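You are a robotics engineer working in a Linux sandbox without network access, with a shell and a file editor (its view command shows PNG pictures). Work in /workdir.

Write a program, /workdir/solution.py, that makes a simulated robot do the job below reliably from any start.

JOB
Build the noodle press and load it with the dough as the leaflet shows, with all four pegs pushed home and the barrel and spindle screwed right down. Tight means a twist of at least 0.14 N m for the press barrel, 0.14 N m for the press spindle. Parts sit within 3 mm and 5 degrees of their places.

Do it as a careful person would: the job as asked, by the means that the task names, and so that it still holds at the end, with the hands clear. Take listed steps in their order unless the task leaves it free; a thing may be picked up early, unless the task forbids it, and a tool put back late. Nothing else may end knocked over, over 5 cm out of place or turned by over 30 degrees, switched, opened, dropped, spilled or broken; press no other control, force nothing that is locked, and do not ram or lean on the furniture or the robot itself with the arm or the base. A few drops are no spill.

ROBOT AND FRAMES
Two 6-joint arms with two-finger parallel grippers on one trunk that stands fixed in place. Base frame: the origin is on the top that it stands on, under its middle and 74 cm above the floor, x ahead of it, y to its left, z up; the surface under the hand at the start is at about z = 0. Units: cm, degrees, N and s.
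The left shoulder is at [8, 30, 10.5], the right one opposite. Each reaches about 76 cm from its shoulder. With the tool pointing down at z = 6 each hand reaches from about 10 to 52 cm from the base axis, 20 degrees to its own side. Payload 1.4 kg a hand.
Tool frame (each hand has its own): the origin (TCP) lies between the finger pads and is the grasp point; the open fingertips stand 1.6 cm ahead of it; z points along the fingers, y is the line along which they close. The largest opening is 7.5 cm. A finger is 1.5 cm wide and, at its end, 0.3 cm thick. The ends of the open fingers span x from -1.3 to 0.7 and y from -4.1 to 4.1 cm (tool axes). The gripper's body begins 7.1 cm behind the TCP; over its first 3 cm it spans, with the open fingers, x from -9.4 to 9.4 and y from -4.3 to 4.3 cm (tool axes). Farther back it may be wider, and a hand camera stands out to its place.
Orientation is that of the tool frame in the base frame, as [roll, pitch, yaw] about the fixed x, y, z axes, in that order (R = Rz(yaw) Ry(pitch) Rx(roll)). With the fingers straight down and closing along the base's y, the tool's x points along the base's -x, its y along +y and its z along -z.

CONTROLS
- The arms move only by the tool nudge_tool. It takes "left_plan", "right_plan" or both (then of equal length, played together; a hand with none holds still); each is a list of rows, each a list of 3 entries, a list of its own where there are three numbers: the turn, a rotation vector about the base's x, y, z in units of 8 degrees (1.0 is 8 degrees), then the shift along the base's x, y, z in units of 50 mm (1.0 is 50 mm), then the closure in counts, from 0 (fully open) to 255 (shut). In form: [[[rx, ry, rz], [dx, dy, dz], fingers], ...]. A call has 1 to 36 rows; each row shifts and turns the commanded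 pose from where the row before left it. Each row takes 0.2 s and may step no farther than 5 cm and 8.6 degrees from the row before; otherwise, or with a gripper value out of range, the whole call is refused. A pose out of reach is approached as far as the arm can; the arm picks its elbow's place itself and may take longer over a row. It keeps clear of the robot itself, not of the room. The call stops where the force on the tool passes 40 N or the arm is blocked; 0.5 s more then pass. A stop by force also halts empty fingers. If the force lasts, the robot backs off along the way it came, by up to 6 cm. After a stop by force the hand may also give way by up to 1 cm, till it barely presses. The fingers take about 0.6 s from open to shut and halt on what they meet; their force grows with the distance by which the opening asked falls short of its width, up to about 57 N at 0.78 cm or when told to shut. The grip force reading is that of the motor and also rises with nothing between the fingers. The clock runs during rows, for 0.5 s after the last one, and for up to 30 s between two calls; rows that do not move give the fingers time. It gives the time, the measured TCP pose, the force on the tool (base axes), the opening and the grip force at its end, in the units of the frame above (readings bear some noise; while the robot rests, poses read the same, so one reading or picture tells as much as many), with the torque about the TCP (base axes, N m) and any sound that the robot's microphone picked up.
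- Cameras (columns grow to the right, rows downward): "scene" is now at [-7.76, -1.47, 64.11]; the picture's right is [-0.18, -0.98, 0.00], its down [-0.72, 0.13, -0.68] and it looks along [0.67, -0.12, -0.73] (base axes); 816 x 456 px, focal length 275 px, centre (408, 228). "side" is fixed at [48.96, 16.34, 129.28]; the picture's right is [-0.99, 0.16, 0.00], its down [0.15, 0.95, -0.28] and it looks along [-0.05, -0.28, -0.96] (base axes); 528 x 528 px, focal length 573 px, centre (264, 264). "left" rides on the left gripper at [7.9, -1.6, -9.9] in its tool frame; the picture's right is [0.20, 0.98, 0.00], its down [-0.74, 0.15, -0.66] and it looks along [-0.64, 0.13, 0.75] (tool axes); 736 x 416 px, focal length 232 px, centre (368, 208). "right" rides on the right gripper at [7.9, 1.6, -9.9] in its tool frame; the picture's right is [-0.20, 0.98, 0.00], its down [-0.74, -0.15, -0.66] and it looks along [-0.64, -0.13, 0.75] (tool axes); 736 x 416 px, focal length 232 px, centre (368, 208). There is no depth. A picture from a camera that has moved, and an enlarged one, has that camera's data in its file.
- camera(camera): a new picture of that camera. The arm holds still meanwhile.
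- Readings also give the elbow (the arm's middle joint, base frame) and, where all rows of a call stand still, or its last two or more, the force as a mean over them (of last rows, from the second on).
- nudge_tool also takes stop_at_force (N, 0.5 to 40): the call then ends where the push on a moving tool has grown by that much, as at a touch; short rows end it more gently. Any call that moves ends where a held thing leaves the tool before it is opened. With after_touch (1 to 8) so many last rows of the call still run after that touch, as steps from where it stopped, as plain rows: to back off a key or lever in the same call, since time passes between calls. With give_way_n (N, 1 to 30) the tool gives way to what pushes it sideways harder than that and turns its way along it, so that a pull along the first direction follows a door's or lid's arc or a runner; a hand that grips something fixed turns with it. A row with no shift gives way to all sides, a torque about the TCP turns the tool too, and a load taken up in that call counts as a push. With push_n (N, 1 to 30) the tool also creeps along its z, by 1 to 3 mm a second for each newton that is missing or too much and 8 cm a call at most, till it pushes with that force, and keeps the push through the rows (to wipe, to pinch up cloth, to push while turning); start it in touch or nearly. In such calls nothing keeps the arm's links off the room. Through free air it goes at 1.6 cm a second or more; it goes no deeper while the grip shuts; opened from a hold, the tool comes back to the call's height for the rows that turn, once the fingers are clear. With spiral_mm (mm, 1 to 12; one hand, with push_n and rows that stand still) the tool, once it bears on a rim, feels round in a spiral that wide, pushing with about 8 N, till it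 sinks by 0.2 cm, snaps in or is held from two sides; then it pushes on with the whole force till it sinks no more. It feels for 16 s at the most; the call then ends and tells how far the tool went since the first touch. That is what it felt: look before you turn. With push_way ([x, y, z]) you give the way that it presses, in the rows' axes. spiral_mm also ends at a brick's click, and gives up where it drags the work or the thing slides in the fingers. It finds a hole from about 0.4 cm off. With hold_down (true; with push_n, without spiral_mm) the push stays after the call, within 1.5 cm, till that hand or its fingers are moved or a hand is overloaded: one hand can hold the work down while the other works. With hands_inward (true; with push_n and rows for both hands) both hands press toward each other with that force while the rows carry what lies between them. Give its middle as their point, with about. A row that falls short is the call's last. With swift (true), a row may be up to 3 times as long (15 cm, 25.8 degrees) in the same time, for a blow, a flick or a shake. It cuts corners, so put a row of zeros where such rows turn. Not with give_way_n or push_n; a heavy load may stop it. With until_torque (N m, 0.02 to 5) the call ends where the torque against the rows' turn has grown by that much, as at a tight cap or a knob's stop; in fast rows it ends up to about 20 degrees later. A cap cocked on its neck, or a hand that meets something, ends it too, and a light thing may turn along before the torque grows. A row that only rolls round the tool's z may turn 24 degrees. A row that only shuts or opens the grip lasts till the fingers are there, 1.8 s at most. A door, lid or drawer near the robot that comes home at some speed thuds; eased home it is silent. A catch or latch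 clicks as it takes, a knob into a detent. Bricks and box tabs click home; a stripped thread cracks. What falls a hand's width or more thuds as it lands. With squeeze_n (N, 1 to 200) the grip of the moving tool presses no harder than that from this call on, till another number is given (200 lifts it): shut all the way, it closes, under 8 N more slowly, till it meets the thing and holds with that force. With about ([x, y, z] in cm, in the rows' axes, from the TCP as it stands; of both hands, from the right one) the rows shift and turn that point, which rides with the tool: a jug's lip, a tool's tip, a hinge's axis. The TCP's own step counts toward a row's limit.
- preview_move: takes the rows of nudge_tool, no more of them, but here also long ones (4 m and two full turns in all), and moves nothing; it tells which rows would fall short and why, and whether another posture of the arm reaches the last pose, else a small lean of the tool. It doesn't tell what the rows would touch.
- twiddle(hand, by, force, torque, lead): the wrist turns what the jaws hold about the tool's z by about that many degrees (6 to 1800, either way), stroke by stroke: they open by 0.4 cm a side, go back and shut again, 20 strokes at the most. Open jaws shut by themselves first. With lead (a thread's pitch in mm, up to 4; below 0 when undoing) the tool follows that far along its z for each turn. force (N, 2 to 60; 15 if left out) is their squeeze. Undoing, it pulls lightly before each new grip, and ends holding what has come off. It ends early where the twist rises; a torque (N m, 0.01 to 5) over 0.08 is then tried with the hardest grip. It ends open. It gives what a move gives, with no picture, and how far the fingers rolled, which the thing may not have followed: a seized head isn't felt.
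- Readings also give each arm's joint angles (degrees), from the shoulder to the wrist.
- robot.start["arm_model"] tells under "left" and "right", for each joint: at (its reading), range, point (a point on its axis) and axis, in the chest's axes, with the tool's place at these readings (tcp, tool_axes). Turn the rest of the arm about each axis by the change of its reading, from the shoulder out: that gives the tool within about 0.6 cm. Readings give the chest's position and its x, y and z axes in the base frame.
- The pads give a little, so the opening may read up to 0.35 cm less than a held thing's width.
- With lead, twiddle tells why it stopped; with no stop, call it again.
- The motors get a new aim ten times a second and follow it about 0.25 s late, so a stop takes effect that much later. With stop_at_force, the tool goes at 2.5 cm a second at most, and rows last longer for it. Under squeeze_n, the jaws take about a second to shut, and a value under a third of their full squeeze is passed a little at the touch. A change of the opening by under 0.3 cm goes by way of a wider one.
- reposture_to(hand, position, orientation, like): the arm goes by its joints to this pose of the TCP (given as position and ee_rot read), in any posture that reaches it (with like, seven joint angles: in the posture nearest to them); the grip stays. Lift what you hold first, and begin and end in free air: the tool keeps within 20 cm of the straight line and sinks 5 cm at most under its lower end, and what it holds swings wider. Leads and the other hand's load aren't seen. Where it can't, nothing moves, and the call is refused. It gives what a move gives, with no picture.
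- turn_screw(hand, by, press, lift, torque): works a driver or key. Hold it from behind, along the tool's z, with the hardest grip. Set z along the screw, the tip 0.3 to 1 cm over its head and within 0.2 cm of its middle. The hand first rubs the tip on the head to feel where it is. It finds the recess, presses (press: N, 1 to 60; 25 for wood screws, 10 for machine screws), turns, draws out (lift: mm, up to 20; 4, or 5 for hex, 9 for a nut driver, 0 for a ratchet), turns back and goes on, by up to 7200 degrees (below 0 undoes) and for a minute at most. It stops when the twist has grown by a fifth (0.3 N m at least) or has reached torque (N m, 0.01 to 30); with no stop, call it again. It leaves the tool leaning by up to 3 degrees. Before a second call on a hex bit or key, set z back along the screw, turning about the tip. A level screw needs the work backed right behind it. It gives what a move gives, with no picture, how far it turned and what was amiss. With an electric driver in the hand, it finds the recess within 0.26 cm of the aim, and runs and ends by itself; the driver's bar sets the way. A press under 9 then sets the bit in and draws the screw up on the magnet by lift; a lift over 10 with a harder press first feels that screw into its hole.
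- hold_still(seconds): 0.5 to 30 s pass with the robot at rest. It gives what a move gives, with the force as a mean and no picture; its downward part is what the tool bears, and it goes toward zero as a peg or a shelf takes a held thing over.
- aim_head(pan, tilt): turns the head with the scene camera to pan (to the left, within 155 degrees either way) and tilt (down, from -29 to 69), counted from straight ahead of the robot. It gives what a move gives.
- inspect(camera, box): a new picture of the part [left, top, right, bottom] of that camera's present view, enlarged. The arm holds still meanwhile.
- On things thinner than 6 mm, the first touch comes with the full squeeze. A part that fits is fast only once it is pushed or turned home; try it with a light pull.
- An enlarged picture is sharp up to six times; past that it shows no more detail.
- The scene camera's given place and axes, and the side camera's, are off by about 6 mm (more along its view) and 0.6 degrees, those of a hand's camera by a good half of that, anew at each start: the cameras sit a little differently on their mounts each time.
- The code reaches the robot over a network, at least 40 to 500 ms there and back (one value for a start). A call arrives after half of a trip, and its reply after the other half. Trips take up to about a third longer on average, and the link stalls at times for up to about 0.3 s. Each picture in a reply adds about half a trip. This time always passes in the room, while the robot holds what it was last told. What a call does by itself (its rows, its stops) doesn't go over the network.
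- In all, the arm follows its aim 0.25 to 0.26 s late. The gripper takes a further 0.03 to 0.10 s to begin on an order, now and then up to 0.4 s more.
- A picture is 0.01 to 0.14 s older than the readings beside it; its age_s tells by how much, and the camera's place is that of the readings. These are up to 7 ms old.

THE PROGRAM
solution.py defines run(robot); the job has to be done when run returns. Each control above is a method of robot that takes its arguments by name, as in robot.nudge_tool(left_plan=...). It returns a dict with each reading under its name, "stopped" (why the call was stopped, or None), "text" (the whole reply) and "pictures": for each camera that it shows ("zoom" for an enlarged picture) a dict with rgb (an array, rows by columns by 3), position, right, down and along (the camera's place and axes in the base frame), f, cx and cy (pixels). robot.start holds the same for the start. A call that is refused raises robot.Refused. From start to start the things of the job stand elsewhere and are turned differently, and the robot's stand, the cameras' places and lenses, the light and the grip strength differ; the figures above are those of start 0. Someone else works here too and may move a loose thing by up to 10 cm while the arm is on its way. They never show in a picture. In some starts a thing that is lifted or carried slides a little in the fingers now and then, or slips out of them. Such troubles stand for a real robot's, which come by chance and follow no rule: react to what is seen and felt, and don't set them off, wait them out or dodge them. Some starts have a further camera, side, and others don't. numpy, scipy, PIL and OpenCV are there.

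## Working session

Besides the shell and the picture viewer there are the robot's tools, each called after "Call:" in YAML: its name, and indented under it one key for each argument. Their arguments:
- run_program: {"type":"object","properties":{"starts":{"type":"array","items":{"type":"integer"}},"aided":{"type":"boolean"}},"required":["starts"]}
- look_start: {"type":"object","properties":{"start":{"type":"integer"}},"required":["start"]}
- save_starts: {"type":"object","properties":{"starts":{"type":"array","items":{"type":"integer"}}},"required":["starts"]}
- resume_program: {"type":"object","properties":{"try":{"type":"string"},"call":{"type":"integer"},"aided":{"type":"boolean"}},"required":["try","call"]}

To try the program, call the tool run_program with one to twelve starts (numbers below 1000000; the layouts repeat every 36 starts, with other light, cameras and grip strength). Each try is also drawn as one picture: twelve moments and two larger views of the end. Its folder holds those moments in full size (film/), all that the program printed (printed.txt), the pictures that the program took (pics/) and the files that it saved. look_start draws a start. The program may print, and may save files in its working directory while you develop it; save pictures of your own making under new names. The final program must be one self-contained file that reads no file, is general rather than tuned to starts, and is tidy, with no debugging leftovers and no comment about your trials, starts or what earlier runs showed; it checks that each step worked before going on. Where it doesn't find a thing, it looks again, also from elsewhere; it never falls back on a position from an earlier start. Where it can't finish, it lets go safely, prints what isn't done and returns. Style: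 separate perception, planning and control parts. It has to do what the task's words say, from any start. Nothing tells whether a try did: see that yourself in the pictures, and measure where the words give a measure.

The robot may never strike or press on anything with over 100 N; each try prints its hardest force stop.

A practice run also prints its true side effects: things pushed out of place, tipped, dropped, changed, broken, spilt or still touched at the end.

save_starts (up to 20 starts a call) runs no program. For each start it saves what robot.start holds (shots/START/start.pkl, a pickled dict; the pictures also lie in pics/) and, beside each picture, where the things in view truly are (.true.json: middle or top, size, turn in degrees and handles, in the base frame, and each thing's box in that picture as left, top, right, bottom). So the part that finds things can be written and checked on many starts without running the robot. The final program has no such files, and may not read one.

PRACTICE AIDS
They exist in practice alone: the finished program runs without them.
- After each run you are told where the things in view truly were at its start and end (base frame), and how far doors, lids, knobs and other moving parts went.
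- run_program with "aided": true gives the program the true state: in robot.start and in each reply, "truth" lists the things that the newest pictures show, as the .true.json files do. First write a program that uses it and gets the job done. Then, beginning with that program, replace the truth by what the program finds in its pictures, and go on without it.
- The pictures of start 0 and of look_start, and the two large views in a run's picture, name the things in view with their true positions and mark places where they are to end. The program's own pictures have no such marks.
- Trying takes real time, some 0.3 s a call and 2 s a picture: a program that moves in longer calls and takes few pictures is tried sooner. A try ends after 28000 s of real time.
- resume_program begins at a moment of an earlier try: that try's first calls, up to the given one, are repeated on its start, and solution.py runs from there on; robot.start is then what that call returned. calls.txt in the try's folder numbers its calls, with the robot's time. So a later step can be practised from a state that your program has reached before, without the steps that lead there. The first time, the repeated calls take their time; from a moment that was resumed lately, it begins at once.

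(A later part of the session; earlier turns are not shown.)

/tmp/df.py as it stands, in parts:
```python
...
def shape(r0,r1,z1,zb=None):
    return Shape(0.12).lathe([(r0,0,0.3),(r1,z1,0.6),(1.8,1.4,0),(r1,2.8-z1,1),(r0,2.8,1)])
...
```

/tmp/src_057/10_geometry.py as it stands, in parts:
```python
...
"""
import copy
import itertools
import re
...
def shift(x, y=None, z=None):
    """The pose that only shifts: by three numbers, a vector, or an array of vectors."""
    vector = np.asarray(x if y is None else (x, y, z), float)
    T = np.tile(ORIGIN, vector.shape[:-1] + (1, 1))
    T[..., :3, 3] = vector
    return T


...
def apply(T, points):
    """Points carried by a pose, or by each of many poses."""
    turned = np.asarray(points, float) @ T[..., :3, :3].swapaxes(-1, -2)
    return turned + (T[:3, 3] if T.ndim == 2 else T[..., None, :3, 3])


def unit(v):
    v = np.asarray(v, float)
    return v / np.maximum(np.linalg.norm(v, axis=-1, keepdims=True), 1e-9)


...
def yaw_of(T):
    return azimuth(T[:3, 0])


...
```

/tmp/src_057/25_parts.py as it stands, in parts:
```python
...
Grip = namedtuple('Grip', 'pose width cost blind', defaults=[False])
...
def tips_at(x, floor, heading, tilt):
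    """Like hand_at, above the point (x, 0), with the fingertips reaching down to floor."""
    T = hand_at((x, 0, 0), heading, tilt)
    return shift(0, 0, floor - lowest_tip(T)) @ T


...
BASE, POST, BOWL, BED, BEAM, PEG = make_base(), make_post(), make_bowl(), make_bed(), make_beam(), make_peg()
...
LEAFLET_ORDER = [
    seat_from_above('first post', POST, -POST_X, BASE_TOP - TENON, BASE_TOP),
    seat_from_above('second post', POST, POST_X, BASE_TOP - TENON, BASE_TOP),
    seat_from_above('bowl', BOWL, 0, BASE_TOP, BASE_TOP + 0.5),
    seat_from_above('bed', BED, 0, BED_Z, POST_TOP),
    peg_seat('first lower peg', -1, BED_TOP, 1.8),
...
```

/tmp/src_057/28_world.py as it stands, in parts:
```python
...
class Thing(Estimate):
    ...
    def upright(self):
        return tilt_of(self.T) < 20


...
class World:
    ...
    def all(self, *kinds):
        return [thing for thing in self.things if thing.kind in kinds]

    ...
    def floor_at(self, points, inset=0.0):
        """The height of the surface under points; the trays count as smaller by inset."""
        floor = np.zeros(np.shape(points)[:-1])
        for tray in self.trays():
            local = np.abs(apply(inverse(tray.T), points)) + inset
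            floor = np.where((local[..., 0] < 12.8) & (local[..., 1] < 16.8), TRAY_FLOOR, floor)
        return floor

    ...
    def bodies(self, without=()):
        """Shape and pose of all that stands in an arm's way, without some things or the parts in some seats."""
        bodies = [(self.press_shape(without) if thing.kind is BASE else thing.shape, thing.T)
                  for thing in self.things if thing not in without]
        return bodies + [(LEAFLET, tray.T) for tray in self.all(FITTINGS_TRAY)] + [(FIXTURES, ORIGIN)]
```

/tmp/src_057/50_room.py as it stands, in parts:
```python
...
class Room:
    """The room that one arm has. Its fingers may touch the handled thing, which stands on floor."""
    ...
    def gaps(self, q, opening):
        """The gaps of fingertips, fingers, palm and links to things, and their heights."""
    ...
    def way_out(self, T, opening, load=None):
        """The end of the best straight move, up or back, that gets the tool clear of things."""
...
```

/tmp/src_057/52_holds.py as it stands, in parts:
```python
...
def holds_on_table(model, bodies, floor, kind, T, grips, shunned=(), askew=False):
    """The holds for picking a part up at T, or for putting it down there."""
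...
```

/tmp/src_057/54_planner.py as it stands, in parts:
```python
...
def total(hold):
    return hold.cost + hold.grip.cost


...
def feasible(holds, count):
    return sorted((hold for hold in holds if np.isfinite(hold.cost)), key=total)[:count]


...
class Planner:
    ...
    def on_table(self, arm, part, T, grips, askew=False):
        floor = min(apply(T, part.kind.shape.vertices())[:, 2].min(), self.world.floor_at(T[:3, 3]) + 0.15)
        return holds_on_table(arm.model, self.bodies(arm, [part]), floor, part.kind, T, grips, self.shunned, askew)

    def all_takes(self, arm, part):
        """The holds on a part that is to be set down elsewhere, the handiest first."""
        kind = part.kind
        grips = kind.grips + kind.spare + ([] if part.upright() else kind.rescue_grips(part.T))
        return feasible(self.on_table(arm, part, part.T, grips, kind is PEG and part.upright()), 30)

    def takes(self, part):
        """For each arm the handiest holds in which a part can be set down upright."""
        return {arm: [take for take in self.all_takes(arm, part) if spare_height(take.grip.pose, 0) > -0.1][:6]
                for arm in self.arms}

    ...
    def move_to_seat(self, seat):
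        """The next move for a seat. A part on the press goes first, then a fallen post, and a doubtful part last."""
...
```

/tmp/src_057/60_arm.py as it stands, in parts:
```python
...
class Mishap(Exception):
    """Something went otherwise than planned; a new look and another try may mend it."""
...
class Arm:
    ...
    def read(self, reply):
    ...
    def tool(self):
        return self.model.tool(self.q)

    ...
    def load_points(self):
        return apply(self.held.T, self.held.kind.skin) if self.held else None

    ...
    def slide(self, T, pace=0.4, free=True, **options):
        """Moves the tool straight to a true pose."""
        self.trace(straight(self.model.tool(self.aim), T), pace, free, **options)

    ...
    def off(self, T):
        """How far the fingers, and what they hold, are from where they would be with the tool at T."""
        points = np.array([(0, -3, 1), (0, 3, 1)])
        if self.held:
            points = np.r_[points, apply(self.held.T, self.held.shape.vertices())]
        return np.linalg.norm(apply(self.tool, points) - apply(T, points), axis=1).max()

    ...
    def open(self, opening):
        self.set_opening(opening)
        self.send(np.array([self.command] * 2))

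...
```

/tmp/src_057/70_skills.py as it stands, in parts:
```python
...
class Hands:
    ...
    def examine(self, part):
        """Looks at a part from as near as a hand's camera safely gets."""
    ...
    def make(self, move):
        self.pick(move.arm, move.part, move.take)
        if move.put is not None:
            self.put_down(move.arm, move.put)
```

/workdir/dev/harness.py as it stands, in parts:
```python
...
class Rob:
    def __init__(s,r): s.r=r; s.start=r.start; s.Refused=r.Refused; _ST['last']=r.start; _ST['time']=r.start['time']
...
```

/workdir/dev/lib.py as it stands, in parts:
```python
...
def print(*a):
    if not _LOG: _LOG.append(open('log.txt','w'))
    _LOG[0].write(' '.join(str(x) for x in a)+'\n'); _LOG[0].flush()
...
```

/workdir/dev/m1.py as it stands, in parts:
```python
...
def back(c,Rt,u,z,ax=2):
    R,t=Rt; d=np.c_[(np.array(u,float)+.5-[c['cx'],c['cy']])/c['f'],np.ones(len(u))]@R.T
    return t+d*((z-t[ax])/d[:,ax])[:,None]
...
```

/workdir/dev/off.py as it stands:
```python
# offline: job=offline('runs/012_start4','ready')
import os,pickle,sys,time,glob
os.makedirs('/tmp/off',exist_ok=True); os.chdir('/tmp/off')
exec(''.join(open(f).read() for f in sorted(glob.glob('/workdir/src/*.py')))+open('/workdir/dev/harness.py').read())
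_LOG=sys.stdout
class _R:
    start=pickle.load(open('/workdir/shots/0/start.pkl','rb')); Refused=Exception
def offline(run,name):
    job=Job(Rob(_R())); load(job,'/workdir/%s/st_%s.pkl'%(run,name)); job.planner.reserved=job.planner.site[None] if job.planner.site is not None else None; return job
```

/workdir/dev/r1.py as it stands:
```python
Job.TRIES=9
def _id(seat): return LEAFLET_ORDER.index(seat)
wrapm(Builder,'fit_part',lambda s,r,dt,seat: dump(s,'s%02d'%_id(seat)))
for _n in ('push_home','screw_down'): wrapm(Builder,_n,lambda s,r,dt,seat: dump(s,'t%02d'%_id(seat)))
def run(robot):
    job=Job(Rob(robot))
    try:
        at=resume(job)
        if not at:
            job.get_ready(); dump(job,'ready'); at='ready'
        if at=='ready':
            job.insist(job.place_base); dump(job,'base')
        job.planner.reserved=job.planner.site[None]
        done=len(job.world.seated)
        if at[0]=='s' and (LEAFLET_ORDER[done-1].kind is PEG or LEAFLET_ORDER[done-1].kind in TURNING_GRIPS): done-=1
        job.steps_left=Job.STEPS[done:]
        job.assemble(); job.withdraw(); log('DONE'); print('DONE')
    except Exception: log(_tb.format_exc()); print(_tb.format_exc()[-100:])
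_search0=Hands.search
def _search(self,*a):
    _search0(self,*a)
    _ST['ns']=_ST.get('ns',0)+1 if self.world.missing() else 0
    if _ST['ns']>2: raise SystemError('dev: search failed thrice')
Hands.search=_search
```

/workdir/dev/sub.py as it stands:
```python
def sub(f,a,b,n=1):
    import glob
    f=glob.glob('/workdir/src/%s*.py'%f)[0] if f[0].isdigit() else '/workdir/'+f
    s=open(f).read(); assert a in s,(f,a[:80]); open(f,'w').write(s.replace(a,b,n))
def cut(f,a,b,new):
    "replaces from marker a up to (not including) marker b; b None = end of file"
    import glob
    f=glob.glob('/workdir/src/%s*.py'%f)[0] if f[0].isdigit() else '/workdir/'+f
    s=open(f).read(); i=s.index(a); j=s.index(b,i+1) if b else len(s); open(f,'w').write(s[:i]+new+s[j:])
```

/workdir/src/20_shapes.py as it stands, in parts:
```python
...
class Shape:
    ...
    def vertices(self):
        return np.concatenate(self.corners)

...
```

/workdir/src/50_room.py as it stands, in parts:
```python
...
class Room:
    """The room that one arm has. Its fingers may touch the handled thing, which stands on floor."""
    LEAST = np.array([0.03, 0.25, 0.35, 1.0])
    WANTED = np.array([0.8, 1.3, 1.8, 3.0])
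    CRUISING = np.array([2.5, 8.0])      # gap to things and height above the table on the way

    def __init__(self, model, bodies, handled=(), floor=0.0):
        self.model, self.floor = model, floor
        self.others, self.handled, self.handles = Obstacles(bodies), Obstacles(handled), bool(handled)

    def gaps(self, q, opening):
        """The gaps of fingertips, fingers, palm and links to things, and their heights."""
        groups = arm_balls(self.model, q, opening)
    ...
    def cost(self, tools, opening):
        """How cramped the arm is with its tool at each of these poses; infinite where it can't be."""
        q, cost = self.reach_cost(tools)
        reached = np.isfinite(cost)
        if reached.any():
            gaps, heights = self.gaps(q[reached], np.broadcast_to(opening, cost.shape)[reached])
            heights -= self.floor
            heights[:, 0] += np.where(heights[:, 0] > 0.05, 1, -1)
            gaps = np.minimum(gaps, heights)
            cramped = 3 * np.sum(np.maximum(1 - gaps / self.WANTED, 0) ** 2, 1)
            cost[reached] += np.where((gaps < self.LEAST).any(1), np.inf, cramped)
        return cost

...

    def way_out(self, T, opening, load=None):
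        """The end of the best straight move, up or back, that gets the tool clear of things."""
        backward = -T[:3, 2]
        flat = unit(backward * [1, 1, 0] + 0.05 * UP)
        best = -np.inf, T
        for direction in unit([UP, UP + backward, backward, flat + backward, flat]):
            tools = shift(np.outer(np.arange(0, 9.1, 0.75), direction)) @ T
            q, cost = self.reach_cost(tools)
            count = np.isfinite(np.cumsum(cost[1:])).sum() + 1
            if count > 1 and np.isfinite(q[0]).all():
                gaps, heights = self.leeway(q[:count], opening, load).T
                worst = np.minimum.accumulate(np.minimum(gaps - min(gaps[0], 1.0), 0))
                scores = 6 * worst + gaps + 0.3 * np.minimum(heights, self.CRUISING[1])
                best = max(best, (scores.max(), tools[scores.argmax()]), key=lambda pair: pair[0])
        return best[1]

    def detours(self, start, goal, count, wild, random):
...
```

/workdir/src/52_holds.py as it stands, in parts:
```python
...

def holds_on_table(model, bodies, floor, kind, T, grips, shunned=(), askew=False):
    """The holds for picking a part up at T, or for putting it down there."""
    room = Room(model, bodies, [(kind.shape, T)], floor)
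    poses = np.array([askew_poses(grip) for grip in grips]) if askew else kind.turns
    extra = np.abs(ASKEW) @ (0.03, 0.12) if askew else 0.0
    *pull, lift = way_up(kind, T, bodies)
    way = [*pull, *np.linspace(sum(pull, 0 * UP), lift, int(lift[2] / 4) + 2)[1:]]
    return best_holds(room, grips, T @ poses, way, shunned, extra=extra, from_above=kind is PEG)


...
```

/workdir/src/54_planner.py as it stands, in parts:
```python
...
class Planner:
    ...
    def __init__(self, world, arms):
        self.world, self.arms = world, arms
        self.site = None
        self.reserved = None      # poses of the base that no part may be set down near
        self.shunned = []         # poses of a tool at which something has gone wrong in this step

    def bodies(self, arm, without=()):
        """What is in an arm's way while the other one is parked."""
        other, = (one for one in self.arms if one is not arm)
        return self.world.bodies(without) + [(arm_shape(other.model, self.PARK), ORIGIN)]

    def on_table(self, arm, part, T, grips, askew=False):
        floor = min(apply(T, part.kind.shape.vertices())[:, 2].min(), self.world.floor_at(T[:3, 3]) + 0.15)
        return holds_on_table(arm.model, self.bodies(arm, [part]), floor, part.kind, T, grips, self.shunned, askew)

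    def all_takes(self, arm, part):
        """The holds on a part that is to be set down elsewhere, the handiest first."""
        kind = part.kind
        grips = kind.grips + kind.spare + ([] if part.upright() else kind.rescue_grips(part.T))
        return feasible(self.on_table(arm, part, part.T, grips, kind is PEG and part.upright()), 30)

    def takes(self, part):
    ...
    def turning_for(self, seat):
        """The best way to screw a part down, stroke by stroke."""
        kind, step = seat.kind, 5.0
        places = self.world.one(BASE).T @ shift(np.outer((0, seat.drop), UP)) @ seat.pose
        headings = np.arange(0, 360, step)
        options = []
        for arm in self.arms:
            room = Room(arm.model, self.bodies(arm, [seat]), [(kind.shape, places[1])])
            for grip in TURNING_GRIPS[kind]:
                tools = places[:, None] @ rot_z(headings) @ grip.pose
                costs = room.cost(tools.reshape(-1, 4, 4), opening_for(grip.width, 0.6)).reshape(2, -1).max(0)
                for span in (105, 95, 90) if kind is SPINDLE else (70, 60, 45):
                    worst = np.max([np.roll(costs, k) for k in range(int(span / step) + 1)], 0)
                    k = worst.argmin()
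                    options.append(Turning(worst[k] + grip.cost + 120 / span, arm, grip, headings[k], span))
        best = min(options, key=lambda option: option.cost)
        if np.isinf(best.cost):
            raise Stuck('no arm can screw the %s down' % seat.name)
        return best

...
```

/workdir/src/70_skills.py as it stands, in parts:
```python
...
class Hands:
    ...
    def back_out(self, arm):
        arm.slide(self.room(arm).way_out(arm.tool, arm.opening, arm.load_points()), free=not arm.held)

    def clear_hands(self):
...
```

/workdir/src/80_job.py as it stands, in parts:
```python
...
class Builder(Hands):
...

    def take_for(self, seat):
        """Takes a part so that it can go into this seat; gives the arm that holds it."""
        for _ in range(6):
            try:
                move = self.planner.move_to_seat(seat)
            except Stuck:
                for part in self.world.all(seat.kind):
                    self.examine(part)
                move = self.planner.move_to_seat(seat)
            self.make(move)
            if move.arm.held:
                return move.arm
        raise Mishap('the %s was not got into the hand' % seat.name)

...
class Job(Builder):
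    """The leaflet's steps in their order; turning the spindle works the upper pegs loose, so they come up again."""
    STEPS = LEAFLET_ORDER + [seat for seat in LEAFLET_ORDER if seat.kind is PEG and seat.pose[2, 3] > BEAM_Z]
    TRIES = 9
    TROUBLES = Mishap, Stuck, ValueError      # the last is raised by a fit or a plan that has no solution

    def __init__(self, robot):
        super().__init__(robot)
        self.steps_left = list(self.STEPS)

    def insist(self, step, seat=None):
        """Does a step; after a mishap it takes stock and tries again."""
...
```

```bash
cd /workdir; export OMP_NUM_THREADS=1; cat > /tmp/d64.py <<'E'
exec(open('/workdir/dev/off.py').read()); job=offline('runs/058_start64','t11')
pl=job.planner
peg=job.world.all(PEG)[0]
seat=[s for s in LEAFLET_ORDER if s.kind is PEG][-1]
G=PEG.grips+PEG.spare
for least in ([0.03,0.25,0.35,1.0],[0.03,0.15,0.2,0.6],[0.03,0.1,0.1,0.3],[0.03,0.05,0.0,0.0]):
  Room.LEAST=np.array(least)
  for dx in (0,-0.2):
    peg.T=shift(dx,0,0)@peg.T
    for arm in pl.arms:
        print(least,dx,arm.side, [(round(float(total(h)),1),[i for i,g in enumerate(G) if g is h.grip][0],np.round(h.back[:3,3]-h.tool[:3,3],1).tolist()) for h in pl.all_takes(arm,peg)])
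    peg.T=shift(-dx,0,0)@peg.T
E
python /tmp/d64.py; grep -n "FIXTURES\|ARM_FEET" -A3 src/28_world.py src/25_parts.py | head -40; cat src/60_arm.py
```

```text
[0.03, 0.25, 0.35, 1.0] 0 left []
[0.03, 0.25, 0.35, 1.0] 0 right []
[0.03, 0.25, 0.35, 1.0] -0.2 left []
[0.03, 0.25, 0.35, 1.0] -0.2 right []
[0.03, 0.15, 0.2, 0.6] 0 left [(5.1, 15, [1.8, 2.7, 3.1]), (7.7, 29, [0.0, 0.0, 4.5])]
[0.03, 0.15, 0.2, 0.6] 0 right []
[0.03, 0.15, 0.2, 0.6] -0.2 left [(6.5, 15, [1.4, 3.0, 3.0])]
[0.03, 0.15, 0.2, 0.6] -0.2 right []
[0.03, 0.1, 0.1, 0.3] 0 left [(5.1, 15, [1.8, 2.7, 3.1]), (5.5, 14, [1.6, 2.4, 3.4]), (7.3, 29, [0.0, 0.0, 4.5])]
[0.03, 0.1, 0.1, 0.3] 0 right [(8.9, 30, [-1.7, 0.3, 4.2])]
[0.03, 0.1, 0.1, 0.3] -0.2 left [(5.4, 15, [1.8, 2.7, 3.1]), (7.4, 14, [1.1, 2.7, 3.4]), (7.6, 29, [0.0, 0.0, 4.5])]
[0.03, 0.1, 0.1, 0.3] -0.2 right [(8.3, 30, [0.0, 0.0, 4.5])]
[0.03, 0.05, 0.0, 0.0] 0 left [(5.1, 15, [1.8, 2.7, 3.1]), (5.5, 14, [1.6, 2.4, 3.4]), (7.3, 29, [0.0, 0.0, 4.5]), (8.1, 35, [0.0, 0.0, 4.5]), (8.5, 13, [0.8, 2.3, 3.8])]
[0.03, 0.05, 0.0, 0.0] 0 right [(8.9, 30, [-1.7, 0.3, 4.2])]
[0.03, 0.05, 0.0, 0.0] -0.2 left [(5.4, 15, [1.8, 2.7, 3.1]), (5.9, 14, [1.6, 2.4, 3.4]), (7.6, 29, [0.0, 0.0, 4.5]), (8.7, 35, [0.0, 0.0, 4.5])]
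[0.03, 0.05, 0.0, 0.0] -0.2 right [(8.3, 30, [0.0, 0.0, 4.5])]
src/28_world.py:37:ARM_FEET = make_feet()
src/28_world.py-38-WALL = Shape().block((70, -150, -5), (90, 150, 100))
src/28_world.py-39-CAMERA_POLE = Shape().lathe([(6.2, 0, 0), (6.2, 10, 0), (4.0, 14, 0)])
src/28_world.py-40-CAMERA_POLE.lathe([(3.3, 0, 0), (3.3, 65, 0)], shift(0.5, 0, 10) @ rot_y(-11))
src/28_world.py:41:FIXTURES = ARM_FEET.joined(WALL, ORIGIN).joined(CAMERA_POLE, ORIGIN)
src/28_world.py-42-# The table's corners, and the room that the leaning leaflet takes, in the frame of the fittings tray.
src/28_world.py-43-TABLE_TOP = np.array([(-92.5, -42), (27.5, 36)])
src/28_world.py-44-LEAFLET = Shape().solid([(x, y, z) for x in (-24, 24) for y, z in ((18.3, 0), (31, 30), (45, 0), (45, 30))])
--
src/28_world.py:149:        return bodies + [(LEAFLET, tray.T) for tray in self.all(FITTINGS_TRAY)] + [(FIXTURES, ORIGIN)]


# ======================================================================
# Control: one arm
# ======================================================================

LOST = 'left the tool'      # the robot's words for a held thing that has slipped
HELD_BACK = 'the part has met something on its way'


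class Mishap(Exception):
    """Something went otherwise than planned; a new look and another try may mend it."""

    def __init__(self, text, suspect=None):
        super().__init__(text)
        self.suspect = suspect      # a thing that isn't where it was thought to be


class Arm:
    """Moves an arm to true poses, making up for the lag of its joints."""
    ROW = np.array([3.8, 6.5, 12.0])      # cm, degrees of the tool and degrees of a joint in a row at full pace
    GIVE = np.array([0.72, 0.72, 0.72, 5.7, 5.7, 5.7])      # degrees that a joint gives for each N m
    DRIFT = 0.3      # the share of a long move's miss that is put down to the commanded pose, which isn't told

    def __init__(self, robot, side):
        self.robot, self.side, self.model = robot, side, ArmModel(side)
        self.linkage = self.model.linkage
        self.q = None
        self.read(robot.start)
        self.command = self.linkage.tool(self.q)
        self.aim = self.q                   # the posture last asked for
        self.sense = np.zeros(6)            # the way that each joint last turned
        self.friction = np.array([0.22, 0.3, 0.25, 0.4, 0.27, 0.27])
        self.trim = np.zeros(6)
        self.fingers = 0
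        self.held = None                    # a thing whose pose is given in the tool's frame
        self.grip = None
        self.taken = self.gripped = None    # the held thing's pose and the opening when it last came to rest
        self.fingers_seen = False

    def read(self, reply):
        roll, pitch, yaw = reply[self.side + '_ee_rot']
        q = self.linkage.solve(shift(reply[self.side + '_position']) @ rot_z(yaw) @ rot_y(pitch) @ rot_x(roll))
        if not np.isfinite(q).all():
            q = np.delete(reply[self.side + '_joint angles'], 2)
        if self.q is not None:
            self.model.travel(self.q, q)
        self.q, self.opening = q, reply[self.side + '_opening']
        self.torque = np.array(reply[self.side + '_wrist_torque'])

    @property
    def tool(self):
        return self.model.tool(self.q)

    def carry(self, thing):
        self.held, self.taken, self.gripped = thing, thing and thing.T, self.opening
        self.model.load = thing.kind.weight if thing else 0.0

    def is_empty(self):
        """Whether the fingers have shut as far as they were told, with no part left to stop them."""
        least = OPEN * (1 - self.fingers / 255)
        return self.opening - least < min(0.25, (self.gripped - least) / 2)

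    def load_points(self):
        return apply(self.held.T, self.held.kind.skin) if self.held else None

    def droop(self, q):
        return self.GIVE * (self.linkage.gravity(q, self.model.load) - self.linkage.gravity(q, 0.0))

    def commands_for(self, postures):
        return self.linkage.tool(np.clip(postures - self.droop(postures), self.linkage.LOW, self.linkage.HIGH))

    def send(self, commands, **options):
        """Plays commanded poses, one to a row. A few rows that the robot cuts short are passed over."""
        patience = 4
        while len(commands):
            commands = self.within_rows(commands)
            some = commands[:36]
            steps = step_between(np.r_[self.command[None], some[:-1]], some)
            rows = [[(step[:3] / (8 * RAD)).tolist(), (step[3:] / 5).tolist(), self.fingers] for step in steps]
            try:
                reply = self.robot.nudge_tool(**{self.side + '_plan': rows}, **options)
            except self.robot.Refused as refusal:
                reply = dict(self.robot.hold_still(seconds=0.5), stopped=str(refusal))
            self.read(reply)
            stopped, short = reply['stopped'], re.search(r'out of reach.*?row (\d+)', reply['text'])
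            self.command = self.commands_for(self.q) if stopped or short else some[-1]
            if LOST in (stopped or '') and not self.held and patience:      # it is known, or no part was carried
                commands, patience = commands[int(re.search(r'row (\d+)|$', stopped)[1] or 1) - 1:], patience - 1
                continue
            commands = commands[int(short[1]) + 1 if short else 36:]
            patience -= bool(short)
            if short and not (patience > 0 and len(commands)):
                stopped = 'the arm fell short of a pose'
            if self.held and (LOST in (stopped or '') or self.is_empty() or self.opening < self.gripped - 0.7):
                self.read(self.robot.hold_still(seconds=2))
                self.carry(None if self.is_empty() else self.held)
                stopped = stopped or 'the part has ' + LOST
            if stopped:
                self.command = self.commands_for(self.q)
                self.break_off(stopped)

    def break_off(self, reason):
        self.aim, self.trim, self.sense = self.q, np.zeros(6), np.zeros(6)
        raise Mishap(reason)

    def lag(self):
        """How far the tool is from where it was last asked to be."""
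        return distance_between(*self.linkage.tool(np.array([self.aim, self.q])))[0]

    def timed(self, postures, pace):
        """Postures for rows along a chain of postures, starting and ending gently."""
        fine = np.concatenate([np.linspace(a, b, int(np.abs(b - a).max() / 2) + 1, endpoint=False)
                               for a, b in zip(postures, postures[1:])] + [postures[-1:]])
        tools = self.linkage.tool(fine)
        steps = step_between(tools[:-1], tools[1:])
        sizes = np.c_[np.linalg.norm(steps[:, 3:], axis=1), np.linalg.norm(steps[:, :3], axis=1) / RAD,
                      np.abs(np.diff(fine, axis=0)).max(1)]
        clock = np.r_[0, np.cumsum((sizes / self.ROW).max(1) / pace + 1e-9)]
        for count in itertools.count(1):
            speeds = np.minimum(1, np.minimum(np.arange(1, count + 1), np.arange(count, 0, -1)) / 3.5)
            if speeds.sum() >= clock[-1]:
                times = np.cumsum(speeds) * clock[-1] / speeds.sum()
                return np.stack([np.interp(times, clock, column) for column in fine.T], 1)

    def follow(self, postures, pace=1.0, free=True, **options):
        """Goes through postures. free says that the move ends touching nothing, so that its lag tells something."""
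        start = self.aim
        rows = self.timed(np.r_[start[None], postures], pace)
        lags, anchor = [], start
        for q in rows:
            turned = np.abs(q - anchor) > 0.07
            self.sense = np.where(turned, np.sign(q - anchor), self.sense)
            anchor = np.where(turned, q, anchor)
            lags.append(self.friction * self.sense + self.trim * np.exp(-(length(q - start) / 25) ** 2))
        self.trim = lags[-1] - self.friction * self.sense
        self.aim = rows[-1]
        commands = self.commands_for(rows + lags)
        self.send(np.r_[commands, commands[-1:]], **options)
        if free and self.held and self.lag() > 2.5:
            self.break_off(HELD_BACK)
        if free:
            miss, far = self.aim - self.q, np.abs(self.aim - start) > 2
            lesson = np.clip(0.2 * miss * self.sense, -0.06, 0.06) * far
            self.friction = np.clip(self.friction + lesson, 0.08, 0.9)
            unexplained = miss - np.clip(0.5 * miss, -0.2, 0.2)
            if length(self.aim - start) > 40 and not self.held:
                asked, reached = self.linkage.tool(np.array([self.aim, self.q]))
                self.command = moved(self.command, self.DRIFT * step_between(asked, reached))
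                unexplained -= self.DRIFT * miss
            self.trim = np.clip(self.trim + unexplained - lesson * self.sense, -3, 3)

    def within_rows(self, commands):
        """The commands, with poses put between those that lie too far apart for one row."""
        chain = np.r_[self.command[None], commands]
        steps = step_between(chain[:-1], chain[1:])
        turns, shifts = np.linalg.norm(steps.reshape(-1, 2, 3), axis=2).T
        counts = np.maximum(shifts / 4.9, turns / RAD / 8.4)
        return np.concatenate([moved(T, np.outer(np.arange(1, n + 1) / n, step))
                               for T, step, n in zip(chain, steps, counts.astype(int) + 1)])

    def reaches(self, poses):
        return self.linkage.margin(self.model.solve(poses)) >= -3

    def trace(self, poses, pace=0.4, free=True, **options):
        """Moves the tool through true poses."""
        if not self.reaches(poses).all():
            raise Mishap('a pose is out of reach')
        self.follow(self.model.solve(poses), pace, free, **options)

    def slide(self, T, pace=0.4, free=True, **options):
        """Moves the tool straight to a true pose."""
        self.trace(straight(self.model.tool(self.aim), T), pace, free, **options)

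    def shake_loose(self):
        """Rocks the joints less and less, which leaves them in the middle of their friction's play."""
        swing = np.outer((1, -0.8, 0.6, -0.45, 0.3, -0.15, 0, 0), (2 * self.friction + 0.2) * (1, 1, -1, 1, 1, 1))
        self.sense = np.zeros(6)
        self.send(self.commands_for(self.aim + self.trim + swing))
        self.trim = np.clip(self.trim + 0.8 * (self.aim - self.q), -3, 3)

    def settle(self, T, tolerance=0.1, tries=3):
        """Slides to a pose in free air, and corrects what the joints' friction leaves over."""
        self.slide(T)
        for _ in range(tries):
            if self.off(T) < tolerance:
                break
            self.shake_loose()

    def off(self, T):
        """How far the fingers, and what they hold, are from where they would be with the tool at T."""
        points = np.array([(0, -3, 1), (0, 3, 1)])
        if self.held:
            points = np.r_[points, apply(self.held.T, self.held.shape.vertices())]
        return np.linalg.norm(apply(self.tool, points) - apply(T, points), axis=1).max()

    def set_opening(self, opening):
        """The fingers take this opening during the next move."""
        self.fingers = int(round(255 * (1 - min(opening, OPEN) / OPEN)))

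    def open(self, opening):
        self.set_opening(opening)
        self.send(np.array([self.command] * 2))

    def shut(self, squeeze, least=0.0):
        """Shuts the fingers with a force, but no farther than to the least opening."""
        self.set_opening(least)
        for _ in range(4):
            before = self.opening
            self.send(np.array([self.command] * 3), squeeze_n=squeeze)
            if squeeze > 8 or abs(self.opening - before) < 0.05:
                break
```

```bash
cd /workdir; export OMP_NUM_THREADS=1; cp -r src /tmp/src_058; head -22 src/10_geometry.py; cat > /tmp/e.py <<'E'
exec(open('/workdir/dev/sub.py').read())
sub('10','import itertools','import copy\nimport itertools')
sub('50','''    def __init__(self, model, bodies, handled=(), floor=0.0):
        self.model, self.floor = model, floor
''','''    def __init__(self, model, bodies, handled=(), floor=0.0, care=1.0):
        self.model, self.floor, self.least = model, floor, care * self.LEAST
''')
sub('50','(gaps < self.LEAST)','(gaps < self.least)')
sub('52','''def holds_on_table(model, bodies, floor, kind, T, grips, shunned=(), askew=False):
    """The holds for picking a part up at T, or for putting it down there."""
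    room = Room(model, bodies, [(kind.shape, T)], floor)
''','''def holds_on_table(model, bodies, floor, kind, T, grips, shunned=(), askew=False, care=1.0):
    """The holds for picking a part up at T, or for putting it down there."""
    room = Room(model, bodies, [(kind.shape, T)], floor, care)
''')
sub('54','''        self.shunned = []         # poses of a tool at which something has gone wrong in this step
''','''        self.shunned = []         # poses of a tool at which something has gone wrong in this step
        self.care = 1.0           # the share of the usual least gaps that is kept when a part is fetched

    def bold(self):
        """A planner like this one that also fetches parts from very tight places."""
        planner = copy.copy(self)
        planner.care = 0.35
        return planner
''')
sub('54','''    def on_table(self, arm, part, T, grips, askew=False):
        floor = min(apply(T, part.kind.shape.vertices())[:, 2].min(), self.world.floor_at(T[:3, 3]) + 0.15)
        return holds_on_table(arm.model, self.bodies(arm, [part]), floor, part.kind, T, grips, self.shunned, askew)
''','''    def on_table(self, arm, part, T, grips, **options):
        floor = min(apply(T, part.kind.shape.vertices())[:, 2].min(), self.world.floor_at(T[:3, 3]) + 0.15)
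        return holds_on_table(arm.model, self.bodies(arm, [part]), floor, part.kind, T, grips, self.shunned, **options)
''')
sub('54','''        return feasible(self.on_table(arm, part, part.T, grips, kind is PEG and part.upright()), 30)
''','''        return feasible(self.on_table(arm, part, part.T, grips, askew=kind is PEG and part.upright(), care=self.care), 30)
''')
sub('54','''        return feasible(self.on_table(arm, part, part.T, grips, askew=kind is PEG and part.upright(), care=self.care), 30)
''','''        askew = kind is PEG and part.upright()
        return feasible(self.on_table(arm, part, part.T, grips, askew=askew, care=self.care), 30)
''')
sub('80','''    def take_for(self, seat):
        """Takes a part so that it can go into this seat; gives the arm that holds it."""
        for _ in range(6):
            try:
                move = self.planner.move_to_seat(seat)
            except Stuck:
                for part in self.world.all(seat.kind):
                    self.examine(part)
                move = self.planner.move_to_seat(seat)
            self.make(move)
''','''    def move_for(self, seat):
        """The next move for a seat. If there is none, a close look at the parts may help, or else narrower gaps."""
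        try:
            return self.planner.move_to_seat(seat)
        except Stuck:
            for part in self.world.all(seat.kind):
                self.examine(part)
        try:
            return self.planner.move_to_seat(seat)
        except Stuck:
            return self.planner.bold().move_to_seat(seat)

    def take_for(self, seat):
        """Takes a part so that it can go into this seat; gives the arm that holds it."""
        for _ in range(6):
            move = self.move_for(seat)
            self.make(move)
''')
sub('80','TRIES = 9','TRIES = 13')
E
python /tmp/e.py; sed -i 's/^Job.TRIES=9$//' dev/r1.py; grep -n "on_table\|holds_on_table\|LEAST" src/*.py dev/harness.py | cut -c1-170; dev/b.sh dev/r1.py
```

```text
"""Builds the noodle press of the leaflet and loads it with the dough.

The file has these parts: geometry, models, perception, planning, control, and the job.
Units are cm, degrees and N; a pose is a 4 x 4 matrix in the robot's base frame.
"""
import copy
import itertools
import re
from collections import namedtuple

import cv2
import numpy as np
from scipy.spatial import ConvexHull
from scipy.spatial.transform import Rotation

# ======================================================================
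# Geometry
# ======================================================================

RAD = np.pi / 180
UP = np.array([0.0, 0.0, 1.0])
ORIGIN = np.eye(4)
src/50_room.py:59:    LEAST = np.array([0.03, 0.25, 0.35, 1.0])
src/50_room.py:64:        self.model, self.floor, self.least = model, floor, care * self.LEAST
src/52_holds.py:89:def holds_on_table(model, bodies, floor, kind, T, grips, shunned=(), askew=False, care=1.0):
src/54_planner.py:50:    def on_table(self, arm, part, T, grips, **options):
src/54_planner.py:52:        return holds_on_table(arm.model, self.bodies(arm, [part]), floor, part.kind, T, grips, self.shunned, **options)
src/54_planner.py:59:        return feasible(self.on_table(arm, part, part.T, grips, askew=askew, care=self.care), 30)
src/54_planner.py:140:            for take in feasible(self.on_table(arm, base, base.T, BASE.grips), 120):
src/54_planner.py:212:                               zip(holds[arm], self.on_table(arm, part, poses[k], [h.grip for h in holds[arm]]))),
src/54_planner.py:227:                     and all(feasible(self.on_table(arm, part, poses[k], grips), 1) for grips in needs)), None)
src/54_planner.py:255:                    for take, give in zip(self.on_table(arm, part, part.T, part.kind.grips), gives[arm])),
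src/70_skills.py:181:            hold, = self.planner.on_table(arm, part, T, [grip])
```

Call:
resume_program:
  try: "058_start64"
  call: 479

```text
start 64: the program ran to its end; ended at 1054 s after 58 calls; force stops 0; side effects: none; picture: runs/059_start64/film.png
truly, at the start (base frame, cm): press base middle [31.2, 14.2, 1.6], turned -43.0 degrees; press post middle [49.1, 48.8, 13.3], turned -102.0 degrees; press post middle [47.3, 40.0, 13.3], turned -102.0 degrees; steel bowl middle [46.7, -12.0, 2.7], turned -90.0 degrees; press bed middle [38.9, 46.3, 1.8], turned -102.0 degrees; noodle die middle [11.0, -2.6, 0.8], turned 3.0 degrees; rice dough middle [33.5, -25.4, 1.9], turned -32.0 degrees; press plunger middle [36.8, -18.5, 2.9], turned 120.0 degrees; press beam middle [26.3, 48.8, 1.5], turned 87.0 degrees; press peg middle [28.7, -17.8, 1.4], turned -90.0 degrees; press peg middle [24.9, -26.4, 1.4], turned 71.0 degrees; press peg middle [13.1, -10.3, 0.9], turned 23.0 degrees; press peg middle [5.8, -16.2, 0.9], turned 118.0 degrees; press barrel middle [37.3, -11.0, 3.6], turned -95.0 degrees; press spindle middle [48.3, -22.1, 4.4], turned -19.0 degrees; frame tray middle [37.4, 46.6, 1.4], turned -102.0 degrees
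truly, at the end (base frame, cm): press base middle [34.8, 10.4, 1.6], turned -75.0 degrees; press post middle [36.8, 2.7, 13.4], turned -75.0 degrees; press post middle [32.8, 18.2, 13.4], turned -76.0 degrees; steel bowl middle [34.8, 10.4, 5.0], turned -29.0 degrees; press bed middle [34.8, 10.4, 10.1], turned -76.0 degrees; noodle die middle [34.8, 10.4, 11.6], turned -141.0 degrees; rice dough middle [34.6, 10.3, 13.7], turned -77.0 degrees; press plunger middle [34.8, 10.5, 17.5], turned -172.0 degrees; press beam middle [34.8, 10.4, 22.4], turned -75.0 degrees; press peg middle [32.8, 18.3, 11.5], turned -77.0 degrees; press peg middle [36.8, 2.6, 11.5], turned 104.0 degrees; press peg middle [36.8, 2.7, 24.3], turned 105.0 degrees; press peg middle [5.8, -16.2, 0.9], turned 118.0 degrees; press barrel middle [34.8, 10.4, 13.7], turned -53.0 degrees; press spindle middle [48.3, -22.1, 4.4], turned -19.0 degrees; fittings tray middle [37.2, -17.5, 1.6], turned -90.0 degrees
, line 3399, in insist
    raise Stuck(str(trouble))
<run_path>.Stuck: the arm fell short of a pose
```

```bash
cd /workdir; cut -c1-230 runs/059_start64/log.txt | head -50; tail -62 runs/059_start64/calls.txt | cut -c1-330 | head -30
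```

```text
#479 t982 RESUMED /workdir/runs/058_start64/st_t11.pkl 0.30
#479 t982    route 3 cpu 0.1
#480 t987    mv r free (25.80 -22.80 16.76 y-90.3 t169.9) miss [0.08 0.06 -0.12 | 0.2 -0.0 -0.3] F [0.7, -0.3, -1.1] M [-0.01, -0.04, 0.0] op 7.50 
#482 t987   LOOK k0482 right True q mera=0.77 sure=0.83 tool [-0.10 -0.03 0.08 | -0.2 -0.1 0.1] peg[-0.18 0.09 -0.04 | -0.0 0.1 -0.3]  cpu 0.2
#482 t987  PLAN left peg (4.30 -16.03 -0.02 y117.6 t0.0) cost 8.5 grip 15 w1.6 tool tilt 47 head -124 put (6.00 -14.00 0.00 y160.0 t0.0) cpu 0.8
#483 t995    mv r free (26.46 -43.28 36.28 y154.3 t125.0) miss [-0.05 0.05 0.17 | -0.3 -0.2 -0.3] F [-0.1, -0.1, -1.3] M [0.01, 0.02, 0.01] op 7.50 
#483 t995    route 3 cpu 0.3
#484 t1002    mv l free (7.32 -14.40 5.80 y55.2 t132.9) miss [0.08 -0.15 0.21 | -0.2 -0.3 -0.1] F [0.2, 0.3, 1.1] M [0.01, 0.04, 0.03] op 3.36 
#486 t1002   LOOK k0486 left True q mera=0.64 sure=0.77 tool [0.02 0.00 -0.11 | 0.2 -0.1 -0.0] peg[0.09 -0.28 0.01 | -0.1 -0.0 0.4]  cpu 0.1
#487 t1005    mv l free (6.24 -16.11 3.90 y55.8 t133.1) miss [0.04 0.03 0.13 | 0.1 -0.1 -0.1] F [0.0, 0.7, 0.3] M [0.0, 0.01, -0.01] op 3.36 
#488 t1006 TEXT ["left hand out of reach, approached as far as the arm can: row 3 (row 3: the arm would meet the robot's body; short by 0.4 cm and 0.0 degrees)"]
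#489 t1007 TEXT ["left hand out of reach, approached as far as the arm can: row 1 (row 1: the arm would meet the robot's body; short by 1.1 cm and 0.0 degrees)"]
#489 t1007 MISHAP Mishap the arm fell short of a pose break_off < send < follow < trace < slide < pick < make < take_for < fit_part < do_step < insist
#490 t1008 TEXT ["left hand out of reach, approached as far as the arm can: row 2 (row 2: the arm would meet the robot's body; short by 0.7 cm and 0.0 degrees)"]
#491 t1009 TEXT ["left hand out of reach, approached as far as the arm can: row 1 (row 1: the arm would meet the robot's body; short by 3.6 cm and 0.0 degrees)"]
#492 t1010 TEXT ["left hand out of reach, approached as far as the arm can: row 1 (row 1: the arm would meet the robot's body; short by 2.9 cm and 0.0 degrees)"]
#493 t1011 TEXT ["left hand out of reach, approached as far as the arm can: row 1 (row 1: the arm would meet the robot's body; short by 3.4 cm and 0.0 degrees)"]
#493 t1011 MISHAP Mishap the arm fell short of a pose break_off < send < follow < trace < slide < back_out < clear_hands < take_stock < insist
#494 t1012 TEXT ["left hand out of reach, approached as far as the arm can: row 1 (row 1: the arm would meet the robot's body; short by 0.5 cm and 0.0 degrees)"]
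#495 t1013 TEXT ["left hand out of reach, approached as far as the arm can: row 1 (row 1: the arm would meet the robot's body; short by 2.2 cm and 0.0 degrees)"]
#496 t1014 TEXT ["left hand out of reach, approached as far as the arm can: row 1 (row 1: the arm would meet the robot's body; short by 4.6 cm and 0.0 degrees)"]
#497 t1015 TEXT ["left hand out of reach, approached as far as the arm can: row 1 (row 1: the arm would meet the robot's body; short by 3.3 cm and 0.0 degrees)"]
#497 t1015 MISHAP Mishap the arm fell short of a pose break_off < send < follow < trace < slide < back_out < clear_hands < take_stock < insist
#498 t1016 TEXT ["left hand out of reach, approached as far as the arm can: row 1 (row 1: the arm would meet the robot's body; short by 0.6 cm and 0.0 degrees)"]
#499 t1017 TEXT ["left hand out of reach, approached as far as the arm can: row 1 (row 1: the arm would meet the robot's body; short by 2.3 cm and 0.0 degrees)"]
#500 t1018 TEXT ["left hand out of reach, approached as far as the arm can: row 1 (row 1: the arm would meet the robot's body; short by 4.9 cm and 0.0 degrees)"]
#501 t1019 TEXT ["left hand out of reach, approached as far as the arm can: row 1 (row 1: the arm would meet the robot's body; short by 3.3 cm and 0.0 degrees)"]
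#501 t1019 MISHAP Mishap the arm fell short of a pose break_off < send < follow < trace < slide < back_out < clear_hands < take_stock < insist
#502 t1020 TEXT ["left hand out of reach, approached as far as the arm can: row 1 (row 1: the arm would meet the robot's body; short by 0.5 cm and 0.0 degrees)"]
#503 t1021 TEXT ["left hand out of reach, approached as far as the arm can: row 1 (row 1: the arm would meet the robot's body; short by 2.4 cm and 0.0 degrees)"]
#504 t1022 TEXT ["left hand out of reach, approached as far as the arm can: row 1 (row 1: the arm would meet the robot's body; short by 4.8 cm and 0.0 degrees)"]
#505 t1023 TEXT ["left hand out of reach, approached as far as the arm can: row 1 (row 1: the arm would meet the robot's body; short by 3.3 cm and 0.0 degrees)"]
#505 t1023 MISHAP Mishap the arm fell short of a pose break_off < send < follow < trace < slide < back_out < clear_hands < take_stock < insist
#506 t1024 TEXT ["left hand out of reach, approached as far as the arm can: row 1 (row 1: the arm would meet the robot's body; short by 0.5 cm and 0.0 degrees)"]
#507 t1025 TEXT ["left hand out of reach, approached as far as the arm can: row 1 (row 1: the arm would meet the robot's body; short by 2.2 cm and 0.0 degrees)"]
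#508 t1026 TEXT ["left hand out of reach, approached as far as the arm can: row 1 (row 1: the arm would meet the robot's body; short by 4.6 cm and 0.0 degrees)"]
#509 t1027 TEXT ["left hand out of reach, approached as far as the arm can: row 1 (row 1: the arm would meet the robot's body; short by 3.4 cm and 0.0 degrees)"]
#509 t1027 MISHAP Mishap the arm fell short of a pose break_off < send < follow < trace < slide < back_out < clear_hands < take_stock < insist
#510 t1028 TEXT ["left hand out of reach, approached as far as the arm can: row 1 (row 1: the arm would meet the robot's body; short by 0.6 cm and 0.0 degrees)"]
#511 t1029 TEXT ["left hand out of reach, approached as far as the arm can: row 1 (row 1: the arm would meet the robot's body; short by 2.4 cm and 0.0 degrees)"]
#512 t1030 TEXT ["left hand out of reach, approached as far as the arm can: row 1 (row 1: the arm would meet the robot's body; short by 4.8 cm and 0.0 degrees)"]
#513 t1031 TEXT ["left hand out of reach, approached as far as the arm can: row 1 (row 1: the arm would meet the robot's body; short by 3.2 cm and 0.0 degrees)"]
#513 t1031 MISHAP Mishap the arm fell short of a pose break_off < send < follow < trace < slide < back_out < clear_hands < take_stock < insist
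#514 t1032 TEXT ["left hand out of reach, approached as far as the arm can: row 1 (row 1: the arm would meet the robot's body; short by 0.6 cm and 0.0 degrees)"]
#515 t1033 TEXT ["left hand out of reach, approached as far as the arm can: row 1 (row 1: the arm would meet the robot's body; short by 2.4 cm and 0.0 degrees)"]
#516 t1034 TEXT ["left hand out of reach, approached as far as the arm can: row 1 (row 1: the arm would meet the robot's body; short by 4.7 cm and 0.0 degrees)"]
#517 t1034 TEXT ["left hand out of reach, approached as far as the arm can: row 1 (row 1: the arm would meet the robot's body; short by 3.3 cm and 0.0 degrees)"]
#517 t1034 MISHAP Mishap the arm fell short of a pose break_off < send < follow < trace < slide < back_out < clear_hands < take_stock < insist
#518 t1036 TEXT ["left hand out of reach, approached as far as the arm can: row 1 (row 1: the arm would meet the robot's body; short by 0.6 cm and 0.0 degrees)"]
#519 t1036 TEXT ["left hand out of reach, approached as far as the arm can: row 1 (row 1: the arm would meet the robot's body; short by 2.4 cm and 0.0 degrees)"]
476 976.4 s nudge_tool
477 977.9 s nudge_tool
478 979.3 s nudge_tool
479 981.5 s nudge_tool
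480 987.1 s nudge_tool
481 987.4 s camera
482 987.8 s inspect
483 994.6 s nudge_tool
484 1001.8 s nudge_tool
485 1002.1 s camera
486 1002.5 s inspect
487 1004.7 s nudge_tool
488 1006.0 s nudge_tool
489 1007.0 s nudge_tool
490 1008.2 s nudge_tool
491 1009.2 s nudge_tool
492 1010.1 s nudge_tool
493 1011.1 s nudge_tool
494 1012.1 s nudge_tool
495 1013.1 s nudge_tool
496 1014.0 s nudge_tool
497 1015.0 s nudge_tool
498 1016.0 s nudge_tool
499 1017.0 s nudge_tool
500 1018.0 s nudge_tool
501 1018.9 s nudge_tool
502 1019.9 s nudge_tool
503 1020.9 s nudge_tool
504 1021.8 s nudge_tool
505 1022.8 s nudge_tool
```

```bash
cd /workdir; export OMP_NUM_THREADS=1; cat > /tmp/e.py <<'E'
exec(open('/workdir/dev/sub.py').read())
sub('50','''    WANTED = np.array([0.8, 1.3, 1.8, 3.0])
''','''    SCANT = np.array([0.03, 0.1, 0.35, 0.25])      # the least gaps where nothing else will do
    WANTED = np.array([0.8, 1.3, 1.8, 3.0])
''')
sub('50','''floor=0.0, care=1.0):
        self.model, self.floor, self.least = model, floor, care * self.LEAST
''','''floor=0.0, least=LEAST):
        self.model, self.floor, self.least = model, floor, least
''')
sub('52','askew=False, care=1.0):','askew=False, least=Room.LEAST):')
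sub('52','floor, care)','floor, least)')
sub('54','''        self.care = 1.0           # the share of the usual least gaps that is kept when a part is fetched
''','''        self.least = Room.LEAST   # the gaps that an arm keeps when it fetches a part
''')
sub('54','planner.care = 0.35','planner.least = Room.SCANT')
sub('54','care=self.care','least=self.least')
sub('50','''    def way_out(self, T, opening, load=None):
        """The end of the best straight move, up or back, that gets the tool clear of things."""
''','''    def ways_out(self, T, opening, load=None):
        """The ends of straight moves, up or back, that get the tool clear of things, the best first."""
''')
sub('50','''        best = -np.inf, T
        for direction in unit(''','''        options = []
        for direction in unit(''')
sub('50','''                best = max(best, (scores.max(), tools[scores.argmax()]), key=lambda pair: pair[0])
        return best[1]
''','''                options.append((scores.max(), tools[scores.argmax()]))
        return [end for _, end in sorted(options, key=lambda option: -option[0])] or [T]
''')
sub('60','''HELD_BACK = 'the part has met something on its way'
''','''HELD_BACK = 'the part has met something on its way'
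FELL_SHORT = 'the arm fell short of a pose'
''')
sub('60',"stopped = 'the arm fell short of a pose'",'stopped = FELL_SHORT')
sub('70','''        arm.slide(self.room(arm).way_out(arm.tool, arm.opening, arm.load_points()), free=not arm.held)
''','''        """Takes the hand clear of things, by the best way that the robot's own body allows."""
        for end in self.room(arm).ways_out(arm.tool, arm.opening, arm.load_points()):
            try:
                return arm.slide(end, free=not arm.held)
            except Mishap as trouble:
                if str(trouble) != FELL_SHORT:
                    raise
        raise Mishap(FELL_SHORT)
''')
E
python /tmp/e.py; grep -n "way_out" src/*.py dev/harness.py; cat > /tmp/d64.py <<'E'
exec(open('/workdir/dev/off.py').read()); job=offline('runs/058_start64','t11')
pl=job.planner.bold()
peg=job.world.all(PEG)[0]
seat=[s for s in LEAFLET_ORDER if s.kind is PEG][-1]
T0=peg.T
for extra in (0,1):
  if extra: PEG.spare+= [Grip(tips_at(x, 0.2, heading, tilt), 0.93, 0.7) for x in (0.4, 1.3) for heading in (0, 180) for tilt in (35,45)]
  G=PEG.grips+PEG.spare
  for d in ((0,0),(-0.2,0.1),(-0.1,-0.2),(0.3,-0.3)):
    peg.T=shift(*d,0)@T0
    for arm in pl.arms:
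        print(extra,d,arm.side, [(round(float(total(h)),1),[i for i,g in enumerate(G) if g is h.grip][0],np.round(h.back[:3,3]-h.tool[:3,3],1).tolist()) for h in pl.all_takes(arm,peg)], len(pl.takes(peg)[arm]))
    try:
        m=pl.move_to_seat(seat); print('  move',m.cost,m.arm.side,[i for i,g in enumerate(G) if g is m.take.grip],np.round(m.put[:3,3],1),yaw_of(m.put))
    except Stuck as e: print(e)
E
python /tmp/d64.py
```

```text
0 (0, 0) left [(7.7, 29, [0.0, 0.0, 4.5]), (8.1, 35, [0.0, 0.0, 4.5])] 2
0 (0, 0) right [] 0
#479 t0  PLAN left peg (4.49 -16.13 0.02 y117.9 t0.0) cost 11.5 grip 29 w0.9 tool tilt 22 head -39 put (13.00 -14.00 0.00 y160.0 t0.0) cpu 0.8
  move 11.540544219578912 left [29] [ 13. -14.   0.] 160.0
0 (-0.2, 0.1) left [(8.1, 29, [0.0, 0.0, 4.5])] 1
0 (-0.2, 0.1) right [] 0
#479 t0  PLAN left peg (4.29 -16.03 0.02 y117.9 t0.0) cost 11.9 grip 29 w0.9 tool tilt 22 head -39 put (13.00 -14.00 0.00 y160.0 t0.0) cpu 0.7
  move 11.926417384225823 left [29] [ 13. -14.   0.] 160.0
0 (-0.1, -0.2) left [] 0
0 (-0.1, -0.2) right [] 0
no arm can take the peg and bring it to its place
0 (0.3, -0.3) left [(7.4, 35, [0.0, 0.0, 4.5]), (7.6, 29, [0.0, 0.0, 4.5])] 2
0 (0.3, -0.3) right [] 0
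#479 t0  PLAN left peg (4.79 -16.43 0.02 y117.9 t0.0) cost 11.2 grip 35 w0.9 tool tilt 22 head -39 put (13.00 -14.00 0.00 y160.0 t0.0) cpu 0.8
  move 11.22252285611729 left [35] [ 13. -14.   0.] 160.0
1 (0, 0) left [(7.7, 29, [0.0, 0.0, 4.5]), (8.1, 35, [0.0, 0.0, 4.5])] 2
1 (0, 0) right [] 0
#479 t0  PLAN left peg (4.49 -16.13 0.02 y117.9 t0.0) cost 11.5 grip 29 w0.9 tool tilt 22 head -39 put (13.00 -14.00 0.00 y160.0 t0.0) cpu 0.7
  move 11.540544219578912 left [29] [ 13. -14.   0.] 160.0
1 (-0.2, 0.1) left [(8.1, 29, [0.0, 0.0, 4.5])] 1
1 (-0.2, 0.1) right [] 0
#479 t0  PLAN left peg (4.29 -16.03 0.02 y117.9 t0.0) cost 11.9 grip 29 w0.9 tool tilt 22 head -39 put (13.00 -14.00 0.00 y160.0 t0.0) cpu 0.6
  move 11.926417384225823 left [29] [ 13. -14.   0.] 160.0
1 (-0.1, -0.2) left [] 0
1 (-0.1, -0.2) right [] 0
no arm can take the peg and bring it to its place
1 (0.3, -0.3) left [(7.4, 35, [0.0, 0.0, 4.5]), (7.6, 29, [0.0, 0.0, 4.5])] 2
1 (0.3, -0.3) right [] 0
#479 t0  PLAN left peg (4.79 -16.43 0.02 y117.9 t0.0) cost 11.2 grip 35 w0.9 tool tilt 22 head -39 put (13.00 -14.00 0.00 y160.0 t0.0) cpu 0.7
  move 11.22252285611729 left [35] [ 13. -14.   0.] 160.0
```

```bash
cd /workdir; sed -i 's/SCANT = np.array(\[0.03, 0.1, 0.35, 0.25\])      #/SCANT = np.array([0.03, 0.1, 0.35, 0.05])      #/' src/50_room.py; grep -n SCANT src/*.py; dev/b.sh dev/r1.py
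```

```text
src/50_room.py:60:    SCANT = np.array([0.03, 0.1, 0.35, 0.05])      # the least gaps where nothing else will do
src/54_planner.py:42:        planner.least = Room.SCANT
```

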